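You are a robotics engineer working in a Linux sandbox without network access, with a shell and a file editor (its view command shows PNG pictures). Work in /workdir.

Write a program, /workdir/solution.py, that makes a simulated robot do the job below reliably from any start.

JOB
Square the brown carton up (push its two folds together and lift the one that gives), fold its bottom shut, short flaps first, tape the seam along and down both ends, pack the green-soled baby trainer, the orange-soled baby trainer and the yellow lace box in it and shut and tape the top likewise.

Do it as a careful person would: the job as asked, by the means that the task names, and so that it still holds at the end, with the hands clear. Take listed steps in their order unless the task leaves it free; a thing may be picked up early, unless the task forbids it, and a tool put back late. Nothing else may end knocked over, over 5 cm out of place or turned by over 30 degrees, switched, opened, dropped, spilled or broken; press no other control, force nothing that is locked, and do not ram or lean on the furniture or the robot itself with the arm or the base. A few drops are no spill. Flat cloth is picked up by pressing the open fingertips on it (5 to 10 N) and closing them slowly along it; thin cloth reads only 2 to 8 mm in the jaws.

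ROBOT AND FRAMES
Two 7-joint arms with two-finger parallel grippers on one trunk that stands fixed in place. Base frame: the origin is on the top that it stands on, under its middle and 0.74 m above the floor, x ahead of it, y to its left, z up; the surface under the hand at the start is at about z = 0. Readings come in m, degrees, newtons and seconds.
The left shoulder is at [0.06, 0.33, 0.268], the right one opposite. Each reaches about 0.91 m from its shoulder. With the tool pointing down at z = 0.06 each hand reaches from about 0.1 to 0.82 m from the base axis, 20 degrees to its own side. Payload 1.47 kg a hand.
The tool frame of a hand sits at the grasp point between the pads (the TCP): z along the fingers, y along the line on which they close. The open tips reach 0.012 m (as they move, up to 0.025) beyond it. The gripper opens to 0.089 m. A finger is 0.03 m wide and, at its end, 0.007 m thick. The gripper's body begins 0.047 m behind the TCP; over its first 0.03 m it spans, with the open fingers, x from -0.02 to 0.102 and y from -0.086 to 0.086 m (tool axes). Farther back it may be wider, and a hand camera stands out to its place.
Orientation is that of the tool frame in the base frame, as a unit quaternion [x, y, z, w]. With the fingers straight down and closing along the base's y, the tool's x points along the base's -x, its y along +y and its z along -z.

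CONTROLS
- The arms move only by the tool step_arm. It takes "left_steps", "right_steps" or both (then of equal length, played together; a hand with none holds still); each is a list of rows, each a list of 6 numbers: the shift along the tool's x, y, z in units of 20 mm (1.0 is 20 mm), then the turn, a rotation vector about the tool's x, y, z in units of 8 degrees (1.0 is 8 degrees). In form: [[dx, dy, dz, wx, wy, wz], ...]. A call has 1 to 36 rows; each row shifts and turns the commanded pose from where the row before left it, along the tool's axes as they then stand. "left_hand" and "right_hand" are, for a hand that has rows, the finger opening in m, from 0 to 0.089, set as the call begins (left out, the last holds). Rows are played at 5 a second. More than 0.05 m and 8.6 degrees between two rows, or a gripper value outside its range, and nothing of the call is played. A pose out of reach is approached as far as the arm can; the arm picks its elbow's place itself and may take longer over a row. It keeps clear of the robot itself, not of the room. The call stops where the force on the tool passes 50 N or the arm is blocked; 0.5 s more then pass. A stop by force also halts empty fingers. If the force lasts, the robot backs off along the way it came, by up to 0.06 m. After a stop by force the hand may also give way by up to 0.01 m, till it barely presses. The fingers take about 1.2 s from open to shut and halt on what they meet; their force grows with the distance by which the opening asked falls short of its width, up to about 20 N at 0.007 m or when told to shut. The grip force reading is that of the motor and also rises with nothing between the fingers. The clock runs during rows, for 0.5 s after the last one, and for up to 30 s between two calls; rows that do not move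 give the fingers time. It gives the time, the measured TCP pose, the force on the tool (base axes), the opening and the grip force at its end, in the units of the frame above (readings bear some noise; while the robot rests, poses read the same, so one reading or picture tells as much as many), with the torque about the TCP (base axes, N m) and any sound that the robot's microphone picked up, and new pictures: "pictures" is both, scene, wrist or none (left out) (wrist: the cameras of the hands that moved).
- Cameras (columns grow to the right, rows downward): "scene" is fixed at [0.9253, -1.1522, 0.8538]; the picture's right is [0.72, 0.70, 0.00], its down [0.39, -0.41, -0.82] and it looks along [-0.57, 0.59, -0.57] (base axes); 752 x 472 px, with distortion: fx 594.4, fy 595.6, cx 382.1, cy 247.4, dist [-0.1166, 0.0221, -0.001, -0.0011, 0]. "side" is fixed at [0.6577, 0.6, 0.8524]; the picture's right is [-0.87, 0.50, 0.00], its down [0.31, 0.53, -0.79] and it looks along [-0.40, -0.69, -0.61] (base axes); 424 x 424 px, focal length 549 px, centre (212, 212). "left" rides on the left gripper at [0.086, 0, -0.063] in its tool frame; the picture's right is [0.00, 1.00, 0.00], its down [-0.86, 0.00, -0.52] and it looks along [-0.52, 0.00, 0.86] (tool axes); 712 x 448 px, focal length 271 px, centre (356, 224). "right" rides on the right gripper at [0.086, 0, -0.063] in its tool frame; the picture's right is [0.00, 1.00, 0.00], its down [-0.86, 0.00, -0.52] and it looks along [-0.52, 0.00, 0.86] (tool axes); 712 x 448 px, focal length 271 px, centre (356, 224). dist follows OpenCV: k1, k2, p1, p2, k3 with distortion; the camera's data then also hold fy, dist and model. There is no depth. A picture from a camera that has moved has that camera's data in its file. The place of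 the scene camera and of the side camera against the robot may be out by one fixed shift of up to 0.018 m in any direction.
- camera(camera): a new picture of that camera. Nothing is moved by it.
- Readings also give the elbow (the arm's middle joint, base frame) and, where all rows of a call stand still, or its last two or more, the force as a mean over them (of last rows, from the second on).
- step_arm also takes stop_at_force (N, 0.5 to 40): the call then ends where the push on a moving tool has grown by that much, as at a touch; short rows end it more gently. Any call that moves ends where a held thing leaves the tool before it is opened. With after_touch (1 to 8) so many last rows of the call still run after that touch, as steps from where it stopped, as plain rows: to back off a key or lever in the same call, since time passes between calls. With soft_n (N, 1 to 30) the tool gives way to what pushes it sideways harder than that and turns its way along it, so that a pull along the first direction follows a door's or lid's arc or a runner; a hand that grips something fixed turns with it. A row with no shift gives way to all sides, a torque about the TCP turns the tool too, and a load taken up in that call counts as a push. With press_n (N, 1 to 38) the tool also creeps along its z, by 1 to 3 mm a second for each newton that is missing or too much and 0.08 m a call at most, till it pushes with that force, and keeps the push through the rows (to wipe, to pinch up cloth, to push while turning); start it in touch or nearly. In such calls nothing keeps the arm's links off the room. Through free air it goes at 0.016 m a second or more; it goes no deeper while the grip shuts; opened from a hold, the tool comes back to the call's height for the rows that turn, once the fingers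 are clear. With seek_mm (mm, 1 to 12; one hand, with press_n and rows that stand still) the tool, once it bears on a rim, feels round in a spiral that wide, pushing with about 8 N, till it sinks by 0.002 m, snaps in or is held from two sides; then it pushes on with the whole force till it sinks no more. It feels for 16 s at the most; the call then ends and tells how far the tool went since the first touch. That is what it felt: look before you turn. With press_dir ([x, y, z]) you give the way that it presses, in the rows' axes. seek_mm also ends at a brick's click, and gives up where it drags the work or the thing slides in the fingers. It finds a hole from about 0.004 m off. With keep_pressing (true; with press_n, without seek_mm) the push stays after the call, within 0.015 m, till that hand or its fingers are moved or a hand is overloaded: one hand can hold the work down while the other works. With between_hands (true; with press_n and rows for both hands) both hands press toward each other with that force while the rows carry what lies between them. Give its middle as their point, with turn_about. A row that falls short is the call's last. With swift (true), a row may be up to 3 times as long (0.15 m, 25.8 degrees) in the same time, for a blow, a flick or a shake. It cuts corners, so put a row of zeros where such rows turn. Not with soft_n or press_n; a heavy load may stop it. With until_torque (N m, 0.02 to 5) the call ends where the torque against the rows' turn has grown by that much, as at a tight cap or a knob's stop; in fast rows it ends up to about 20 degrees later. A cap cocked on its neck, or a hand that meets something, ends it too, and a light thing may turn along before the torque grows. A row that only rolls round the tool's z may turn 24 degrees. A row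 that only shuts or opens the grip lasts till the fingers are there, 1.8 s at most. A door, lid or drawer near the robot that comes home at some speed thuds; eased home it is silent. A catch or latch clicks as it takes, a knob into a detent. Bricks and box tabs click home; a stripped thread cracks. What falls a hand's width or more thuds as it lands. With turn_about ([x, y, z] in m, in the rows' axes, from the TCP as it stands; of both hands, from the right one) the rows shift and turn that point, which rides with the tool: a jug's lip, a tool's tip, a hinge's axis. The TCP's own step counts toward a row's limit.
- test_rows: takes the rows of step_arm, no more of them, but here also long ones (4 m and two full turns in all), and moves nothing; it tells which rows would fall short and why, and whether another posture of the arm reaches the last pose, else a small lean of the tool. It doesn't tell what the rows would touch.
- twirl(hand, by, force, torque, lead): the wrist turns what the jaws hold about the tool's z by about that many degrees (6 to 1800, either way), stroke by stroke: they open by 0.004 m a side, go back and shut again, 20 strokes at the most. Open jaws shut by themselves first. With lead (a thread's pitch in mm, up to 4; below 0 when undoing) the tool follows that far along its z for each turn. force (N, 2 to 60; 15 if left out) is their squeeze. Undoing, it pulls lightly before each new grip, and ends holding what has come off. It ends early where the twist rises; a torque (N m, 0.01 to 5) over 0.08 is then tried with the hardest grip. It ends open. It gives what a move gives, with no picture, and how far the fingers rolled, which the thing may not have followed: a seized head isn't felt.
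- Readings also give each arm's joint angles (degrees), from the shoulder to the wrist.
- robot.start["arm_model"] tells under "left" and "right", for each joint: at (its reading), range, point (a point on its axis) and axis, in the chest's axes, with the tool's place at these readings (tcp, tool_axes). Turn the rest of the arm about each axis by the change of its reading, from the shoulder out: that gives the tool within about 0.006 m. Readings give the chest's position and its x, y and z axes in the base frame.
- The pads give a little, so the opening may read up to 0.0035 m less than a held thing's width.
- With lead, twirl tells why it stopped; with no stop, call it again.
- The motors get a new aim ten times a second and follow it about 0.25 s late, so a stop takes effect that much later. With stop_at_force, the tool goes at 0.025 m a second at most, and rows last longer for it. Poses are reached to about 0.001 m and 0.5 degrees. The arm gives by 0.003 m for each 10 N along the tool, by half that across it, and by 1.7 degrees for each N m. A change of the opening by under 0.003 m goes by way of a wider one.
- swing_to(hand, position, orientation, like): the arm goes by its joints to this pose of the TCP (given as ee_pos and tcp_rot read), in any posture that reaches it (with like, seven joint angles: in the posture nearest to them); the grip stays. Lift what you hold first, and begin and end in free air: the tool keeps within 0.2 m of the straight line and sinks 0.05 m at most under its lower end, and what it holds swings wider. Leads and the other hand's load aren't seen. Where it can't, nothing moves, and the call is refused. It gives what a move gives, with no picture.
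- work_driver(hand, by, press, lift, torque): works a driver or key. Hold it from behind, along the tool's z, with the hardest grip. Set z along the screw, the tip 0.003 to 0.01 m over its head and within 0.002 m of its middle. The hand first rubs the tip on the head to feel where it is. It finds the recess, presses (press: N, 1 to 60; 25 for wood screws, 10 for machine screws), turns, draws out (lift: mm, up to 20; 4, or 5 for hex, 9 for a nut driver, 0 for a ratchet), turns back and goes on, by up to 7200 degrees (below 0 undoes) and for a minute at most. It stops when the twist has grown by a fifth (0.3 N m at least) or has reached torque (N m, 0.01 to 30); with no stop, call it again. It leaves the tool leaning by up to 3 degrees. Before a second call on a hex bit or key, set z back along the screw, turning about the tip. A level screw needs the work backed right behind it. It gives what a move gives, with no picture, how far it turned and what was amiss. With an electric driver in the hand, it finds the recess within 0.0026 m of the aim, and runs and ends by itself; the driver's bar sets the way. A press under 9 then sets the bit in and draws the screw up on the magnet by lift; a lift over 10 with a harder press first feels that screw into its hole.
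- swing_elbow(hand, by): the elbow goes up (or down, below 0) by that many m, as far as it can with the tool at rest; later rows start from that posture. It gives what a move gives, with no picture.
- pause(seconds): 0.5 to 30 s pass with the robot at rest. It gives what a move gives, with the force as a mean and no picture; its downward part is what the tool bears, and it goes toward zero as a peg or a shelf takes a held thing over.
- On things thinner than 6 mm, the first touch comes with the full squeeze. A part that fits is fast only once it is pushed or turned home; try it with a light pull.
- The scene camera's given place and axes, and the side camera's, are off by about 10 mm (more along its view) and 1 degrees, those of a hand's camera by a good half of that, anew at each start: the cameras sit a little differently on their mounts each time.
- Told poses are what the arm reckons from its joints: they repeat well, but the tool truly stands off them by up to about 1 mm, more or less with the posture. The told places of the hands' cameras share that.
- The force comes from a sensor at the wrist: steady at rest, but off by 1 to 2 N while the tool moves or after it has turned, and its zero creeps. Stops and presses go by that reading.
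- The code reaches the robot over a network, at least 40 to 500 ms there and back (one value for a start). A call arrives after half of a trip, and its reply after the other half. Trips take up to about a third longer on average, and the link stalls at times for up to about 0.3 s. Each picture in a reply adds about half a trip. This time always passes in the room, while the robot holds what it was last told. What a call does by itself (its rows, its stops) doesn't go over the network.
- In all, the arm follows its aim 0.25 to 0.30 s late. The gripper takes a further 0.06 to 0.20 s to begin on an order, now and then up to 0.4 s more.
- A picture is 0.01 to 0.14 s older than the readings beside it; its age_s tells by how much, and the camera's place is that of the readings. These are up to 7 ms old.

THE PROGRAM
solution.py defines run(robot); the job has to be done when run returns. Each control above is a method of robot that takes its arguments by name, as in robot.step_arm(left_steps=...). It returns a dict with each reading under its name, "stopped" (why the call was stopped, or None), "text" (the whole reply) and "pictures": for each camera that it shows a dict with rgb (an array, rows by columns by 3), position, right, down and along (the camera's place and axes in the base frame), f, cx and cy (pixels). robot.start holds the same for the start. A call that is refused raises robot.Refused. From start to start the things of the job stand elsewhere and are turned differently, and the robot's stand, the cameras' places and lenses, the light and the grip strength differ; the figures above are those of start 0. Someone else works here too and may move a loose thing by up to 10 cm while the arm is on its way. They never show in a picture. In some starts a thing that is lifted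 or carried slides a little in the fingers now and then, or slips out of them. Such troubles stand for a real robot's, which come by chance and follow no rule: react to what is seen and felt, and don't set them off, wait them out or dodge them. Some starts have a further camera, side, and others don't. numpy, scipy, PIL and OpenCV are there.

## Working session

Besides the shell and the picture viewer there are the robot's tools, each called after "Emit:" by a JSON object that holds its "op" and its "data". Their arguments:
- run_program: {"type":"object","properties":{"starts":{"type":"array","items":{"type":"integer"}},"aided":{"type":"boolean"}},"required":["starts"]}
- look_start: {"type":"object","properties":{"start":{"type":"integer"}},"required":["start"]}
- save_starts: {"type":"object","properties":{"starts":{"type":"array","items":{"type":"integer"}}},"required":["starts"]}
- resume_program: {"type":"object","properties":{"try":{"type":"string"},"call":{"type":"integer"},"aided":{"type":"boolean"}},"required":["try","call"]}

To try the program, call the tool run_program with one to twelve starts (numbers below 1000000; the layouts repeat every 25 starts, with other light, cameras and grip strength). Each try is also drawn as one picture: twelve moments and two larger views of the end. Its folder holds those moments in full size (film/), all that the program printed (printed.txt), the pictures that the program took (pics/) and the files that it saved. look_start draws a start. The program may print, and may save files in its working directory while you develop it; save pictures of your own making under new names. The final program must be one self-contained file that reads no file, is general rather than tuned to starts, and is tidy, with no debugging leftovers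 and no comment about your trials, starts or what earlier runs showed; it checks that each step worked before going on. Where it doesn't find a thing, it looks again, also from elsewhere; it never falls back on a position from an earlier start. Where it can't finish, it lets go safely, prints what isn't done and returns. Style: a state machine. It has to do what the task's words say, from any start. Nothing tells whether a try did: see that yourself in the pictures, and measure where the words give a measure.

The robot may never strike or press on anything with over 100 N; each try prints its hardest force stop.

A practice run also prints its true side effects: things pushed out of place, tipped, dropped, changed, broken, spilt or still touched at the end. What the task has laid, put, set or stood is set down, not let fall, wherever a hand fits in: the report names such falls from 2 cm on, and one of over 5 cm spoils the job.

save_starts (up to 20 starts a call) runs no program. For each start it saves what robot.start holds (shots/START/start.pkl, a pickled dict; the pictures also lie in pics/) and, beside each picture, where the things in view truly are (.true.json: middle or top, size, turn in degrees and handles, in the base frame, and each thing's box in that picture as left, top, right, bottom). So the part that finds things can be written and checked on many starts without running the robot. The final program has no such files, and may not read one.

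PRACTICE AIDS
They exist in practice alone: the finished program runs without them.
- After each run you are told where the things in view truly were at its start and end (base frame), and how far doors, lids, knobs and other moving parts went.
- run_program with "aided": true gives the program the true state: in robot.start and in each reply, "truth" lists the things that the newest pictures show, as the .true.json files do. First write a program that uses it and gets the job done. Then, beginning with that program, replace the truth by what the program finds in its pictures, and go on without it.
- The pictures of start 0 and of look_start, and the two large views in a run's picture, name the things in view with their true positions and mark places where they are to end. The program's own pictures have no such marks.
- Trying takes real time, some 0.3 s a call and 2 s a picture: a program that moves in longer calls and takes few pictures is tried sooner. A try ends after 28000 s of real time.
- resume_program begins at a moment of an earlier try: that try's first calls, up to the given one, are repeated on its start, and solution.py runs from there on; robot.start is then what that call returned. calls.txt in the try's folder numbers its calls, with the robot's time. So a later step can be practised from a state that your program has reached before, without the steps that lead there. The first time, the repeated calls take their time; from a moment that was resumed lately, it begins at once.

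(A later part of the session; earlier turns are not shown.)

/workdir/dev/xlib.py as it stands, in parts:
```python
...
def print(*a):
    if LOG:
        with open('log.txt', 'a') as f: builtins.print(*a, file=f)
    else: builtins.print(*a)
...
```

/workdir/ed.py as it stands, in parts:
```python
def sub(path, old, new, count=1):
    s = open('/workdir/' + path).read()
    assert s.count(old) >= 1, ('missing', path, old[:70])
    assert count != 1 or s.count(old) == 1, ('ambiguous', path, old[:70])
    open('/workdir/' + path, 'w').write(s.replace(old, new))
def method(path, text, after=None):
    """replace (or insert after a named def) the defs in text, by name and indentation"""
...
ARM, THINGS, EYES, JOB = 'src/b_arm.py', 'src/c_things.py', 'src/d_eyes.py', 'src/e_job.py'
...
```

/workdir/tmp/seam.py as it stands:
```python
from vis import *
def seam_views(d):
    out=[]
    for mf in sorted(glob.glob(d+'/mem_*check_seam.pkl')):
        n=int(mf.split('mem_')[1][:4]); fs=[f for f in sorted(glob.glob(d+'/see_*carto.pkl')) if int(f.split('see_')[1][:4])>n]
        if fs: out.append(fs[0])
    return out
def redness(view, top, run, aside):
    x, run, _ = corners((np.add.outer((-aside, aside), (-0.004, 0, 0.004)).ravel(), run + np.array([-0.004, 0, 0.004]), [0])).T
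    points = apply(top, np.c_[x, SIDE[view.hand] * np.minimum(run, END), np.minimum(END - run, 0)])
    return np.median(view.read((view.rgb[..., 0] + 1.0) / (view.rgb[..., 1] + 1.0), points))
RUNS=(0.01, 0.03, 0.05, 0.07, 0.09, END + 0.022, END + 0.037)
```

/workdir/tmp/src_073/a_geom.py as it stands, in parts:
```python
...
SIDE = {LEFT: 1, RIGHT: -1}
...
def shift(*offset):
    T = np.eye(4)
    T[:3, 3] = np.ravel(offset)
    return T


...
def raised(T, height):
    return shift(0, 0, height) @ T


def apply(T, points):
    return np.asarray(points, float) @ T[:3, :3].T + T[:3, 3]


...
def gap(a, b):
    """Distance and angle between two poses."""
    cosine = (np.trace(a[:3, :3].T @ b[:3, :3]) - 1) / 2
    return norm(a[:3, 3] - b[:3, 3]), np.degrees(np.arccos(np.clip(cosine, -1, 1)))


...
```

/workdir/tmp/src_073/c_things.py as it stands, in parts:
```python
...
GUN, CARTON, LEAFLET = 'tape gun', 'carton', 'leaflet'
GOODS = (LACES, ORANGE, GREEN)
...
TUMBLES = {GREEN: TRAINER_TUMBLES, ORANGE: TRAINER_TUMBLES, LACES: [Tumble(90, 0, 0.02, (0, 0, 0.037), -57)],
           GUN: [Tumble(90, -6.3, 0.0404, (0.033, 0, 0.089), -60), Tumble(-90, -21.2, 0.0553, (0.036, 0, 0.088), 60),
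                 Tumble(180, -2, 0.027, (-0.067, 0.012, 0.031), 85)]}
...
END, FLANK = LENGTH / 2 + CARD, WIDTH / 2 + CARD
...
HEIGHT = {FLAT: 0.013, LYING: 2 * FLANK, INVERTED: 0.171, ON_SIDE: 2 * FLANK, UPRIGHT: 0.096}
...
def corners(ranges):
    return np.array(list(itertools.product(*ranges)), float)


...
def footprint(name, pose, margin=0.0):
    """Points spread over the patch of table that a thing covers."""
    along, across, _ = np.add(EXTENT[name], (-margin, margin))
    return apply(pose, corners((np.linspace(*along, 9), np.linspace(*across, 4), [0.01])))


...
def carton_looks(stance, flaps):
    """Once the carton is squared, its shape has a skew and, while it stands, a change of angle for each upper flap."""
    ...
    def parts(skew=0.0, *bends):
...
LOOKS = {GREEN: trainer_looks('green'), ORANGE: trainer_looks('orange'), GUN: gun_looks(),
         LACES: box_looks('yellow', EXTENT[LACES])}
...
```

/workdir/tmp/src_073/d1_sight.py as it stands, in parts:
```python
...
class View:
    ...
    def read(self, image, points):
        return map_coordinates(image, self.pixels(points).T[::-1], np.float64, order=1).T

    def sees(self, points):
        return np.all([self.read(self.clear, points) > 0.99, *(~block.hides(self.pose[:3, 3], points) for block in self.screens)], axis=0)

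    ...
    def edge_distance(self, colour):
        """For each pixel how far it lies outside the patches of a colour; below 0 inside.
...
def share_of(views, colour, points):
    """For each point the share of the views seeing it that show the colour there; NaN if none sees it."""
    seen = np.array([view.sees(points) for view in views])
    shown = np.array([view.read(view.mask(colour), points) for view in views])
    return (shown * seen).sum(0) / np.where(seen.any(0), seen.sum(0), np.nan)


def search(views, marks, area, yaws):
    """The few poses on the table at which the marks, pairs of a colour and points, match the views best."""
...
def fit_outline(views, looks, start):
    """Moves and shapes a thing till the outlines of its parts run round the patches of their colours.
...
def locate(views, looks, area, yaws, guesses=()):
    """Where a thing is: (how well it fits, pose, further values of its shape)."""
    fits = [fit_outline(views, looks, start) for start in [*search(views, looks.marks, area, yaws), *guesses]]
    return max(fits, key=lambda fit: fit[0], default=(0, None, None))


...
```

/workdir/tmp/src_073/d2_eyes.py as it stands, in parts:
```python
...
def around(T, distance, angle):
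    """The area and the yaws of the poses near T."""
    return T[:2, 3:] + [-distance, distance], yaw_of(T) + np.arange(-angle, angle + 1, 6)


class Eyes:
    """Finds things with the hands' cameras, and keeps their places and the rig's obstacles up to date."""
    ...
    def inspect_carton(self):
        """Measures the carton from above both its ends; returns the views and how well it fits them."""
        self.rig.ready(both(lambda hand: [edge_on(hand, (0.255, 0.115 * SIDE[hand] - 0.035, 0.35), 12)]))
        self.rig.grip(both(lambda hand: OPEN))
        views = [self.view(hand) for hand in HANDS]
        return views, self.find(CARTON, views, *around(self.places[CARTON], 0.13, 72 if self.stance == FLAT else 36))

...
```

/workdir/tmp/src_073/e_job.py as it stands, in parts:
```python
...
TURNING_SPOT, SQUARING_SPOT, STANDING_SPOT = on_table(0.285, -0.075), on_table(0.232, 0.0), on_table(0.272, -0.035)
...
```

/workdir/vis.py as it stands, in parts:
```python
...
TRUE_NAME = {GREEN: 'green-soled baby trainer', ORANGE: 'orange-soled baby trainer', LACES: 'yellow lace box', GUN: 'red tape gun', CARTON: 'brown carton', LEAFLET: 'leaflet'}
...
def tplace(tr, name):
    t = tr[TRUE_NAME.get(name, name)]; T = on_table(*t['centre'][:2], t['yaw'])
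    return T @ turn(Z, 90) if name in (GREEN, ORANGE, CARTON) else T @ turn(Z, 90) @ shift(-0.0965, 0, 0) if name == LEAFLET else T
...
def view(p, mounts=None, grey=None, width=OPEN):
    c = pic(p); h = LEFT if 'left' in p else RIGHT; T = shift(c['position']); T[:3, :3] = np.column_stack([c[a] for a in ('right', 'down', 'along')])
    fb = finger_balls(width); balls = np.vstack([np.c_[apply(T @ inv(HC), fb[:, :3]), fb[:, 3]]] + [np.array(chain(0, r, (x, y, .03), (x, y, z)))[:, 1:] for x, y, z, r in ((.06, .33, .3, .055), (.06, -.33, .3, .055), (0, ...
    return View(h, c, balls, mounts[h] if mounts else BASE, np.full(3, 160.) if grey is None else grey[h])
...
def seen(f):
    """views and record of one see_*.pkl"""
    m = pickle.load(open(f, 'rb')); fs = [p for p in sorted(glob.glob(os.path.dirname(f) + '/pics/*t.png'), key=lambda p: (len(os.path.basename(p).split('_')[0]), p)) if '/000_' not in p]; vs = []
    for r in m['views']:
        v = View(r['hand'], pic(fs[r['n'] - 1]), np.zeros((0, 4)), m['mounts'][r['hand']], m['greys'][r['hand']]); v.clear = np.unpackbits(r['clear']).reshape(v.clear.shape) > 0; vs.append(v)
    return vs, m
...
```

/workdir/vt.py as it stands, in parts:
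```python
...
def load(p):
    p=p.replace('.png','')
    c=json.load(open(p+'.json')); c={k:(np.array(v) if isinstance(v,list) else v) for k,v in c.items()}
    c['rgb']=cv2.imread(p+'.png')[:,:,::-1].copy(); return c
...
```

View /workdir/tmp/m.png

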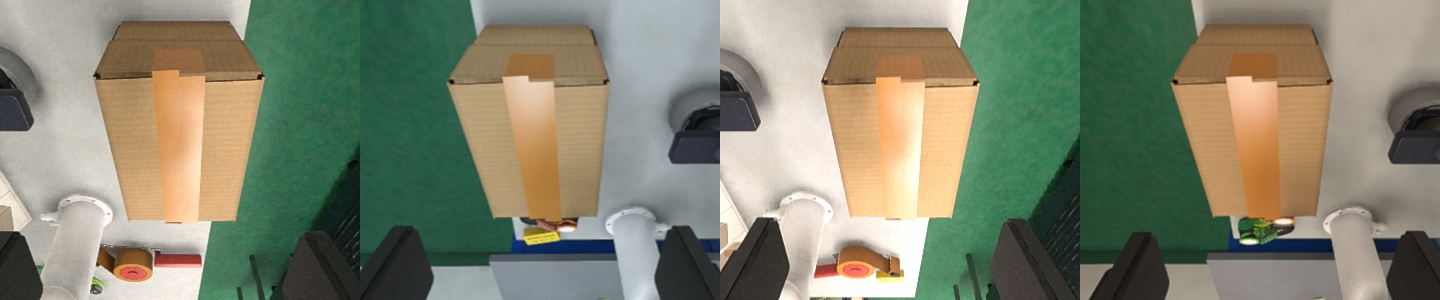

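```bash
cd /workdir && cat tmp/mv.out | wc -l; cat tmp/o0 tmp/o1 | grep -c " ok "; cat tmp/o0 tmp/o1 | grep -B3 FAIL | cut -c1-220 | head -20; cat > tmp/sd.py <<'EOF'
def col(view, top, run, aside):
    x, run, _ = corners((np.add.outer((-aside, aside), (-0.004, 0, 0.004)).ravel(), run + np.array([-0.004, 0, 0.004]), [0])).T
    points = apply(top, np.c_[x, SIDE[view.hand] * np.minimum(run, END), np.minimum(END - run, 0)])
    return [np.median(view.read(view.rgb[..., c] + 1.0, points)) for c in range(3)]
out={}
for d in sorted(glob.glob('runs/06[56]_*')+glob.glob('runs/073_*'))[int(os.environ['P'])::2]:
  for f in seam_views(d)[:2]:
    try: vs,m=seen(f)
    except Exception: continue
    fit,T,_=locate(vs,carton_looks(m['stance'],(90,90)),*around(STANDING_SPOT,.03,6),[STANDING_SPOT]); top=raised(T,HEIGHT[m['stance']])
    out[f]=np.array([[[col(v,top,r,a) for a in (.011,.04,.06)] for r in RUNS] for v in vs])
pickle.dump(out,open(f'tmp/sd{os.environ["P"]}.pkl','wb'))
EOF
cp tmp/o0 tmp/mv0; cp tmp/o1 tmp/mv1; ./par tmp/seam.py tmp/sd.py; python3 - <<'EOF'
import pickle,numpy as np
D={**pickle.load(open('tmp/sd0.pkl','rb')),**pickle.load(open('tmp/sd1.pkl','rb'))}
A=np.array(list(D.values())); print(A.shape)
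for tag,R in (('tape',A[...,0,:]/A[...,1,:]),('card',A[...,1,:]/A[...,2,:])):
    red=R[...,0]/R[...,1]; blue=R[...,2]; s=np.maximum((red-1)/.045,(blue-1)/.15)
    print(tag,'score',np.percentile(s,[0,.5,2,50,98,99.5,100]).round(2))
    if tag=='tape': print([(round(float(a),3),round(float(b),2)) for a,b in sorted(zip(red.ravel(),blue.ravel()))[:32]])
    else: print('blue',np.percentile(blue,[0,1,99,100]).round(2))
EOF
```

```text
113
0
(61, 2, 7, 3, 3)
tape score [0.55 1.08 1.71 4.39 5.75 5.96 6.2 ]
[(0.908, 1.26), (0.94, 1.27), (0.952, 1.2), (0.962, 1.23), (0.979, 1.14), (0.992, 1.33), (0.994, 1.45), (0.996, 1.46), (1.001, 1.08), (1.004, 1.16), (1.004, 1.2), (1.011, 1.34), (1.02, 1.12), (1.037, 1.19), (1.044, 1.05), (1.046, 1.17), (1.051, 1.18), (1.056, 1.16), (1.068, 1.11), (1.07, 1.1), (1.072, 0.9), (1.073, 1.07), (1.077, 1.07), (1.077, 1.04), (1.078, 1.02), (1.08, 0.98), (1.08, 1.03), (1.08, 1.0), (1.083, 1.08), (1.083, 1.08), (1.084, 1.0), (1.091, 0.99)]
card score [-0.32 -0.18 -0.12  0.1   0.37  0.53  0.74]
blue [0.87 0.92 1.05 1.07]
```

```bash
cd /workdir && head -c 1500 tmp/mv.out; python3 - <<'EOF'
from ed import *
method(EYES,'''
    def seam_taped(self):
        """Whether tape shows all along the seam and down both ends: redder than the card beside it, or paler where it gleams."""
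        views, fit = self.inspect_carton()
        top = raised(self.places[CARTON], HEIGHT[self.stance])

        def colour(view, run, aside):
            """At a run from the middle, measured along the tape's way, and this far to both sides."""
            x, run, _ = corners((np.add.outer((-aside, aside), (-0.004, 0, 0.004)).ravel(), run + np.array([-0.004, 0, 0.004]), [0])).T
            points = apply(top, np.c_[x, np.clip(run, -END, END), np.minimum(END - np.abs(run), 0)])
            return np.median([view.read(channel, points) + 1 for channel in cv2.split(view.rgb)], axis=1)

        def shows_tape(view, run):
            red, green, blue = colour(view, run, 0.011) / colour(view, run, 0.04)
            return SIDE[view.hand] * run > -END and (red > 1.045 * green or blue > 1.12)

        runs = np.outer((1, -1), (0.01, 0.03, 0.05, 0.07, 0.09, END + 0.022, END + 0.037)).ravel()
        return fit and all(any(shows_tape(view, run) for view in views) for run in runs)
''')
EOF
cat > tmp/st.py <<'EOF'
res=collections.defaultdict(list)
for d in sorted(glob.glob('runs/06[56]_*')+glob.glob('runs/073_*'))[int(os.environ['P'])::2]:
  for f in seam_views(d)[:2]:
    try: vs,m=seen(f)
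    except Exception: continue
    fit,T,_=locate(vs,carton_looks(m['stance'],(90,90)),*around(STANDING_SPOT,.03,6),[STANDING_SPOT])
    e=Eyes(None); e.stance=m['stance']; e.inspect_carton=lambda:(vs,fit)
    for dx in (0,.03):
        e.places={CARTON:T@shift(dx,0,0)}; res[dx,bool(e.seam_taped())].append(f[5:25])
print({k:len(v) if len(v)>4 else v for k,v in res.items()})
EOF
./par tmp/seam.py tmp/st.py
```

```text
# 0 1 gLp-30MOVED 211,340,-167 EXC clear_bench the green-soled trainer is not where it was [('clear_bench', 288), ('set_aside', 417), ('carry', 428), ('pick', 348), ('g', 56), ('grasp', 344)]
gLp-30>31,37,180 oRp-15>31,29,0 lRp0>32,21,-180 lLp-8oLp-18gLp20ok 9s
# 2 3 gRp-15MOVED 239,255,2 EXC clear_bench the green-soled trainer is not where it was [('clear_bench', 288), ('set_aside', 417), ('carry', 428), ('pick', 348), ('g', 56), ('grasp', 344)]
gRp-15>31,34,180 oRp-15>31,26,0 lRp-15>32,18,0 lLp-8oLp-18gLp20ok 17s
# 4 5 gLp-30>31,37,180 oLp-30MOVED 288,172,-141 EXC clear_bench the orange-soled trainer is not where it was [('clear_bench', 288), ('set_aside', 417), ('carry', 428), ('pick', 348), ('g', 56), ('grasp', 344)]
oRp0>31,29,0 lRp0>32,21,-180 lLp-8oLp-18gLp20ok 8s
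# 6 7 gRp-15>31,34,180 oRp-15>31,26,0 lRp45MOVED 27,222,-5 EXC clear_bench the lace box is not where it was [('clear_bench', 288), ('set_aside', 417), ('carry', 428), ('pick', 348), ('g', 56), ('grasp', 344)]
lRp0l20DRAG    plan grasp 13.6 mut 22 | r -17,52,94,131,-69,51,-60 o/r 104,22 lim 45
>16,15,-5 == clear_bench 101.0s 7 swings
lRp0>32,18,-180 lLp-8oLp-18gLp20ok 119s
# 8 9 gRp-15>31,34,180 oRp0MOVED 313,149,169 EXC clear_bench the orange-soled trainer is not where it was [('clear_bench', 288), ('set_aside', 417), ('carry', 428), ('pick', 348), ('g', 56), ('grasp', 344)]
oRp0>31,26,0 lRp0>32,18,-180 lLp-8oLp-18gLp20ok 22s
# 10 11 gLp-30MOVED 244,277,65 EXC clear_bench the green-soled trainer is not where {(0, True): 34, (0.03, False): 34}
{(0, True): 27, (0.03, False): 27}
```

```bash
cd /workdir && grep -c "ok [0-9]*s$" tmp/mv.out; grep -c FAIL tmp/mv.out; grep -B4 FAIL tmp/mv.out | sed 's/\[(.*//' | cut -c1-160 | head -20; grep -E "clear_bench [0-9.]+s" tmp/mv.out | sed 's/.*== //' | awk '{printf "%s ",$2}'; echo; grep "!!" tmp/mv.out | sed 's/.*!!//' | cut -c1-80 | head; R=073 S="40 29 31 35 36 39 43 42" W=170 N=14 H=head ./lg "EXC|SEE|HELD|TEST|off |REF|thud|left the" | grep -v "SEE carton\|check_seam\|== back_off" | cut -c1-150
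```

```text
46
0
101.0s 43.1s 63.7s 57.3s 51.8s 122.1s 100.1s 50.0s 
 back_off:209 l own 63 room -12 mut 418 lim 11 q 7,-42,-27,156,11,98,-139
 pick:349 r own 149 room 57 mut 18 lim 17 q 28,4,40,128,13,39,125
# runs/073_start40
  76 REFUSED swing_to it found no way there; nothing moved
  80 REFUSED swing_to it found no way there; nothing moved
    SEE orange  244,73 166 n1 q0.64 e -5,-1,1  
    SEE still lace b False q1.00 d0 a0 e -62,21,-1
EXC ['clear_bench', 'set_aside', 'carry', 'pick', 'grasp'] the lace box is not where it was
  194 sw r 285,112,592 F 7,-13,12 w89 |  off 73,-26,-24,123,-83,-19,138 got 95,-28,-28,106,-176,-12,-128 from 110,6,-115,84,-124,-67,137
  321 st l 275,-93,207 F -0,-0,-0 w89 |  stopped in row 3 (left hand): the held thing left the tool; the commanded pose is now the measured one
  620 st l 282,-93,123 F 1,-0,-0 w89 |  stopped in row 3 (left hand): the held thing left the tool; the commanded pose is now the measured one
  656 sw r 411,-496,352 F -1,4,-1 w22 |  off 42,-3,-51,100,-23,104,-45 got 28,-3,-39,100,-22,104,-46 from -12,25,-32,93,20,126,-67
  657 sw r 412,-496,352 F -1,5,-1 w22 |  off 42,-3,-51,100,-23,104,-45 got 28,-2,-39,100,-22,104,-46 from 28,-3,-39,100,-22,104,-46
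# runs/073_start29
  23 sw l 460,312,598 F -1,-0,-0 w89 |  off 127,-4,-124,50,4,119,-12 got 117,-5,-111,50,2,119,-11 from 2,-7,-2,80,-4,102,-12
    SEE still orange False q0.32 d31 a27 e -1,-1,1
EXC ['clear_bench', 'set_aside', 'carry', 'pick', 'grasp'] the orange-soled trainer is not where it was
    SEE still orange False q0.27 d28 a29 e -1,-2,0
EXC ['clear_bench', 'set_aside', 'carry', 'pick', 'grasp'] the orange-soled trainer is not where it was
    SEE still orange False q0.29 d25 a27 e -0,-1,0
EXC ['clear_bench', 'set_aside', 'carry', 'pick', 'grasp'] the orange-soled trainer is not where it was
    SEE tape g  184,-508 -3 n1 q0.99 e -3,-5,-0  
  411 st l 272,-90,207 F -1,-0,-1 w89 |  stopped in row 3 (left hand): the held thing left the tool; the commanded pose is now the measured one
  640 st r 247,-35,110 F 0,-0,0 w89 |  stopped in row 5 (right hand): the held thing left the tool; the commanded pose is now the measured one
    HELD q0.75 pivot -0.9 roller 7,0,-4 e -3,0,5 w22.1
# runs/073_start31
EXC ['clear_bench', 'set_aside', 'draw_out', 'follow'] a move of the left hand was cut short
    HELD green lower -7,16,-31 w33.6
  135 REFUSED swing_to it found no way there; nothing moved
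    SEE orange  183,151 -26 n1 q0.67 e -1,3,4  
  214 st r 230,-50,112 F -1,0,1 w89 |  stopped in row 3 (right hand): the held thing left the tool; the commanded pose is now the measured one
  347 st l 277,-90,204 F -1,-0,-1 w89 |  stopped in row 3 (left hand): the held thing left the tool; the commanded pose is now the measured one
  584 st r 248,-31,109 F 1,0,1 w89 |  stopped in row 6 (right hand): the held thing left the tool; the commanded pose is now the measured one
  666 st l 273,-92,126 F -2,-0,-0 w89 |  stopped in row 3 (left hand): the held thing left the tool; the commanded pose is now the measured one
# runs/073_start35
  34 sw l 322,370,144 F -0,-0,0 w8 |  heard: thud
  36 st l 322,370,144 F 0,-0,0 w0 |  stopped in row 1 (left hand): the held thing left the tool; the commanded pose is now the measured one
EXC ['clear_bench', 'set_aside', 'carry', 'lay_down', 'follow'] a move of the left hand was cut short
  95 sw r 293,242,144 F -0,0,1 w0 |  heard: thud stopped (right hand): the held thing left the tool; the commanded pose is now the measured one off 66
EXC ['clear_bench', 'set_aside', 'carry', 'lay_down', 'ready_alone', 'ready', '<genexpr>', 'travel', '<genexpr>', 'swing'] the right arm was stopped o
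    HELD q0.79 pivot -1.9 roller 8,0,-1 e -5,0,6 w22.1
    HELD q0.69 pivot -1.9 roller 15,0,-3 e -8,-0,6 w22.1
  376 st l 271,-95,205 F -0,0,1 w89 |  stopped in row 3 (left hand): the held thing left the tool; the commanded pose is now the measured one
  616 st r 245,-32,90 F 0,0,3 w89 |  stopped in row 3 (right hand): the held thing left the tool; the commanded pose is now the measured one
  1293 REFUSED swing_to it found no way there; nothing moved
  1296 REFUSED swing_to it found no way there; nothing moved
# runs/073_start36
  176 REFUSED swing_to it found no way there; nothing moved
  276 st l 273,-93,201 F -0,-0,-0 w88 |  stopped in row 3 (left hand): the held thing left the tool; the commanded pose is now the measured one
    SEE still orange False q0.74 d0 a0 e 59,28,0
EXC ['pack', 'pick', 'grasp'] the orange-soled trainer is not where it was
    SEE inside orange False n0 -28,270,29 0
EXC ['tuck_in'] the orange-soled trainer is not in the carton
    SEE inside orange False n0 -28,270,29 0
  558 st r 248,-33,115 F 1,1,2 w88 |  stopped in row 6 (right hand): the held thing left the tool; the commanded pose is now the measured one
  641 st l 274,-91,124 F -0,0,-0 w89 |  stopped in row 3 (left hand): the held thing left the tool; the commanded pose is now the measured one
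# runs/073_start39
  240 REFUSED swing_to it found no way there; nothing moved
  147 sw r 272,110,595 F -1,0,-0 w88 |  off 77,-24,-29,119,-91,-28,138 got 124,-41,-31,118,100,-21,-60 from 109,6,-113,84,-124,-66,137
  274 st l 275,-94,205 F 0,-1,1 w89 |  stopped in row 3 (left hand): the held thing left the tool; the commanded pose is now the measured one
  454 st l 362,373,144 F -0,0,-0 w0 |  stopped in row 8 (left hand): the held thing left the tool; the commanded pose is now the measured one
EXC ['pack', 'pick', 'follow'] a move of the left hand was cut short
    SEE inside green- False n0 58,416,29 0
    SEE green-  349,374 -149 n1 q0.85 e 2,4,3  
# runs/073_start43
    SEE green-  207,155 15 n1 q0.67 e 2,-5,-1  
    SEE green-  311,344 179 n1 q0.75 e 2,-5,-1  
    SEE still orange False q0.71 d0 a0 e 53,-27,-1
EXC ['clear_bench', 'set_aside', 'carry', 'pick', 'grasp'] the orange-soled trainer is not where it was
    HELD q0.74 pivot 2.2 roller -9,0,0 e 10,-0,-7 w22.0
    HELD q0.80 pivot 2.1 roller -7,0,0 e 9,-0,-6 w22.0
  310 st l 275,-93,202 F -1,-1,1 w88 |  stopped in row 3 (left hand): the held thing left the tool; the commanded pose is now the measured one
  455 sw l 257,0,249 F 0,-0,-1 w42 |  off 70,5,-15,107,6,95,-40 got 58,5,-2,107,5,95,-39 from 10,-19,-7,139,13,82,-15
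  456 sw l 257,1,248 F 0,-0,-1 w42 |  off 70,5,-15,107,6,95,-40 got 58,5,-2,107,5,95,-39 from 58,5,-2,107,5,95,-39
  547 st r 247,-33,109 F -0,-0,-0 w88 |  stopped in row 5 (right hand): the held thing left the tool; the commanded pose is now the measured one
    HELD q0.97 pivot 1.6 roller -4,0,-1 e 5,-0,-4 w22.0
    HELD q0.88 pivot 2.4 roller -7,-0,-0 e 8,0,-6 w22.0
# runs/073_start42
  51 sw r 253,-705,498 F 0,1,0 w66 |  off 46,-53,-54,75,-36,114,-129 got 36,-41,-63,76,-21,108,-140 from 47,-56,-23,105,-12,108,-50
    SEE still green- False q0.68 d1 a0 e -0,-1,-1
EXC ['clear_bench', 'set_aside', 'carry', 'pick', 'grasp'] the green-soled trainer is not where it was
    SEE still lace b False q1.00 d0 a0 e 72,18,1
EXC ['clear_bench', 'set_aside', 'carry', 'pick', 'grasp'] the lace box is not where it was
  351 st r 234,-52,112 F -1,1,1 w89 |  stopped in row 3 (right hand): the held thing left the tool; the commanded pose is now the measured one
  444 sw r 106,-641,457 F -1,1,-6 w22 |  off 9,59,-117,93,0,114,-160 got 16,46,-112,93,-8,115,-148 from 30,72,-128,124,27,92,-127
    HELD q0.74 pivot -0.3 roller 8,-0,-6 e -4,-1,4 w22.0
  487 st l 276,-96,204 F -0,-0,0 w89 |  stopped in row 3 (left hand): the held thing left the tool; the commanded pose is now the measured one
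```

```bash
cd /workdir && grep -h "inside" runs/073_start36/log.txt | cut -c1-80; grep -B3 "EXC" runs/073_start39/log.txt | tail -9 | cut -c1-150; grep -B5 -m1 "EXC" runs/073_start31/log.txt | cut -c1-130; cat runs/06[56]_*/log.txt runs/07[13]_*/log.txt | grep " sw " | awk '{split($6,f,","); if (f[1]^2+f[2]^2+f[3]^2>70) print}' | cut -c1-170
```

```text
    see inside lace b True n1 29,58,20 0
    see inside orange True n1 -28,270,29 0
    SEE inside orange False n0 -28,270,29 0
    SEE inside orange False n0 -28,270,29 0
    see inside orange True n1 -35,31,36 0
    see inside green- True n1 4,-24,36 0
  575 st r 55,-561,30 F 0,0,0 w55 | 
  576 st r 55,-561,30 F 0,0,0 w22 | 
  577 st r 199,-539,238 F 0,-0,0 w0 |  stopped in row 14 (right hand): the held thing left the tool; the commanded pose is now the measured one
EXC ['take_gun', 'follow'] a move of the right hand was cut short
--
    roll upr last_ 4.7 : 0.1 0.3 0.3 0.5 2.0* 4.1 4.4 4.5* 4.8* 4.3*S 0.2
  689 st r 274,-500,192 F -1,-0,-0 w21 |  heard: snap
  690 st l 287,-67,110 F -1,1,3 w89 |  stopped in row 1 (right hand): the held thing left the tool; the commanded pose is now the measured one
EXC ['tape_last_end', 'follow'] a move of the left hand was cut short
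    see still green- True q0.55 d1 a2 e 3,-0,1
  29 st l 174,269,51 F 0,0,-0 w66 | 
    see still green- True q0.38 d1 a1 e 3,-0,1
  31 st l 175,268,53 F 1,0,7 w40 | 
  32 st l 185,262,54 F 1,-1,7 w39 |  touch
EXC ['clear_bench', 'set_aside', 'draw_out', 'follow'] a move of the left hand was cut short
  194 sw r 285,112,592 F 7,-13,12 w89 |  off 73,-26,-24,123,-83,-19,138 got 95,-28,-28,106,-176,-12,-128 from 110,6,-115,84,-124,-67,137
```

```bash
cd /workdir && grep -n "inside" -B4 -A2 dev/judge.py | cut -c1-260; sed -n 24,40p dev/hook.py | cut -c1-240
```

```text
33-    try: return _survey(self, names)
34-    finally: log('    see leaflet', fmt(verr(LEAFLET, self.places[LEAFLET])) if LEAFLET in self.places else None)
35-def in_carton(self, name):
36-    ok = _inc(self, name); keep('i' + name, [LAST_VIEW], name=name); t = SPY.truth.get(TRUE_NAME[name], {})
37:    log('    see' if ok else '    SEE', 'inside', name[:6], ok, f'n{len(LAST_SEARCH)}', fmt(apply(inv(self.places[CARTON]), t.get('centre', (0, 0, 0))), 1000), t.get('tilt')); return ok or LENIENT
38-LENIENT = False
39-Eyes.view, Eyes.find, Eyes.survey, Eyes.in_carton = view, find, survey, in_carton
            except s.Refused as e:
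                log(f'  {s.t:.0f} REFUSED {name} {e}')
                if name == 'swing_to':
                    h = a['hand']; Q = np.linspace(JOB.rig.joints(h), a['like'], 5); c = (*JOB.rig.clearance(h, Q), JOB.rig.spacing(h, Q))
                    log('     ', h, fmt(Q[0]), '->', fmt(Q[-1]), 'own', fmt(c[0], 1000), 'room', fmt(c[1], 1000), 'mut', fmt(c[2], 1000), 'z', fmt(JOB.rig.arms[h].frames(Q)[1][:, 7, 2], 1000))
                raise
            s.note(rep); s.n += 1
            if name == 'test_rows' and 'short' in rep['text']: log(f'  {s.n} TEST', rep['text'][:300])
            if name in ('step_arm', 'swing_to'):
                hs = [a['hand']] if name == 'swing_to' else [h for h in HANDS if h + '_steps' in a]
                odd = [l[:260] for l in rep['text'].split('\n') if 'heard' in l or 'reach' in l] + (['touch' if 'as was asked' in rep['stopped'] else rep['stopped'][:130]] if rep['stopped'] else [])
                if name == 'swing_to':
                    off = np.abs(np.array(rep[hs[0] + '_joint angles']) - a['like']).max()
                    if off > 12: odd.append(f'off {fmt(a["like"])} got {fmt(rep[hs[0] + "_joint angles"])} from {fmt(JOB.rig.joints(hs[0]))}')
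                if odd or (VERBOSE and name == 'step_arm'):
                    log(f'  {s.n}', name[:2], *[f"{h[0]} {fmt(rep[h + '_ee_pos'], 1000)} F {fmt(rep[h + '_ft_force'])} w{rep[h + '_width'] * 1000:.0f} |" for h in hs], s.brief() if VERBOSE > 1 else '', *odd)
            return rep
```

```bash
cd /workdir && python3 - <<'EOF'
from ed import *
sub('dev/hook.py',"""                    if off > 12: odd""","""                    if norm(rep[hs[0] + '_ft_force']) > 9.5: odd.append('FORCE')
                    if off > 12: odd""")
EOF
cat > tmp/ls.py <<'EOF'
from vis import *
out=[];ins=[]
for d in sorted(glob.glob('runs/06[56]_*')+glob.glob('runs/07[13]_*'))[int(os.environ['P'])::2]:
  for f in sorted(glob.glob(d+'/see_*_s[ogl]*.pkl')):
    try: (v,),m=seen(f)
    except Exception: continue
    name=m['name']; place=m['places'][name]; looks=LOOKS[name]
    if TRUE_NAME[name] not in m['truth']: continue
    e=gap(tplace(m['truth'],name),place)[0]; core=footprint(name,place,-.01); edge=v.edge_distance(next(iter(looks.parts())))
    c=v.read(edge,core)[v.sees(core)]<0; q,T,_=fit_outline([v],looks,place)
    out.append((e,c.mean() if len(c) else 1,q,gap(T,place)[0],f[5:]))
  for f in sorted(glob.glob(d+'/see_*_i[ogl]*.pkl')):
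    try: (v,),m=seen(f)
    except Exception: continue
    floor=m['places'][CARTON]
    for name in GOODS:
        t=m['truth'].get(TRUE_NAME[name]); 
        if not t: continue
        p=apply(inv(floor),t['centre']); inside=abs(p[0])<.075 and abs(p[1])<.11
        if inside and name!=m['name']: continue
        best=(0,0)
        for key in (name,*((name,tu) for tu in TUMBLES[name])):
            for S in search([v],LOOKS[key].marks,*around(floor,.07,180)):
                sc=np.prod([np.nan_to_num(share_of([v],c,apply(S,P)),nan=.5).mean() for c,P in LOOKS[key].marks])**(1/len(LOOKS[key].marks)); best=max(best,(round(float(sc),2),key==name))
        ins.append((name,bool(inside),best,f[5:]))
pickle.dump((out,ins),open(f'tmp/ls{os.environ["P"]}.pkl','wb'))
EOF
./par tmp/ls.py; python3 - <<'EOF'
import pickle,numpy as np
D=[pickle.load(open(f'tmp/ls{p}.pkl','rb')) for p in (0,1)]; out=D[0][0]+D[1][0]; ins=D[0][1]+D[1][1]
print('moved',[(round(e*1e3),round(float(c),2),round(q,2),round(d*1e3),f[-8]) for e,c,q,d,f in out if e>.015])
S=[o for o in out if o[0]<.015]; print(len(S),'still',[(round(float(c),2),round(q,2),round(d*1e3),f[-8]) for e,c,q,d,f in S if c<.8 or d>.015])
for n in set(i[0] for i in ins):
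    for k in (True,False):
        L=sorted(i[2] for i in ins if i[0]==n and i[1]==k); print(n[:5],k,len(L),L[:4] if k else L[-4:])
EOF
```

```text
moved [(98, 0.0, 0, 125, 'l'), (59, 0.13, np.float64(0.25), 26, 'g'), (67, 0.69, np.float64(0.27), 18, 'o'), (96, 0.28, np.float64(0.83), 87, 'o'), (71, 0.0, np.float64(0.24), 21, 'l'), (75, 0.0, 0, 151, 'o'), (66, 0.22, np.float64(1.0), 65, 'l'), (60, 0.19, np.float64(0.21), 61, 'o'), (91, 0.0, 0, 553, 'g'), (92, 0.0, np.float64(1.0), 96, 'l'), (99, 0.25, np.float64(0.27), 49, 'o'), (62, 0.06, np.float64(0.27), 17, 'o'), (65, 0.22, np.float64(0.33), 20, 'o'), (75, 0.17, np.float64(1.0), 75, 'l')]
513 still [(1.0, np.float64(0.26), 22, 'o'), (1.0, np.float64(0.55), 19, 'g'), (1.0, np.float64(0.47), 16, 'g'), (1.0, np.float64(0.22), 22, 'o'), (0.75, np.float64(0.54), 3, 'g'), (1.0, np.float64(0.38), 16, 'o'), (1.0, np.float64(0.51), 18, 'g'), (0.69, np.float64(0.42), 5, 'g'), (0.86, np.float64(0.32), 31, 'o'), (1.0, np.float64(0.27), 28, 'o'), (1.0, np.float64(0.29), 25, 'o'), (1.0, np.float64(0.5), 16, 'g'), (0.64, np.float64(0.46), 1, 'g'), (1.0, np.float64(0.36), 21, 'o')]
orang True 28 [(0.75, True), (0.77, True), (0.77, True), (0.78, True)]
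orang False 37 [(0.74, False), (0.75, False), (0.75, False), (0.79, False)]
green True 28 [(0.77, True), (0.77, True), (0.78, True), (0.78, True)]
green False 66 [(0.74, False), (0.75, False), (0.75, False), (0.79, False)]
lace  True 30 [(0.92, True), (0.94, False), (0.94, True), (0.94, True)]
lace  False 3 [(0, 0), (0, 0), (0, 0)]
```

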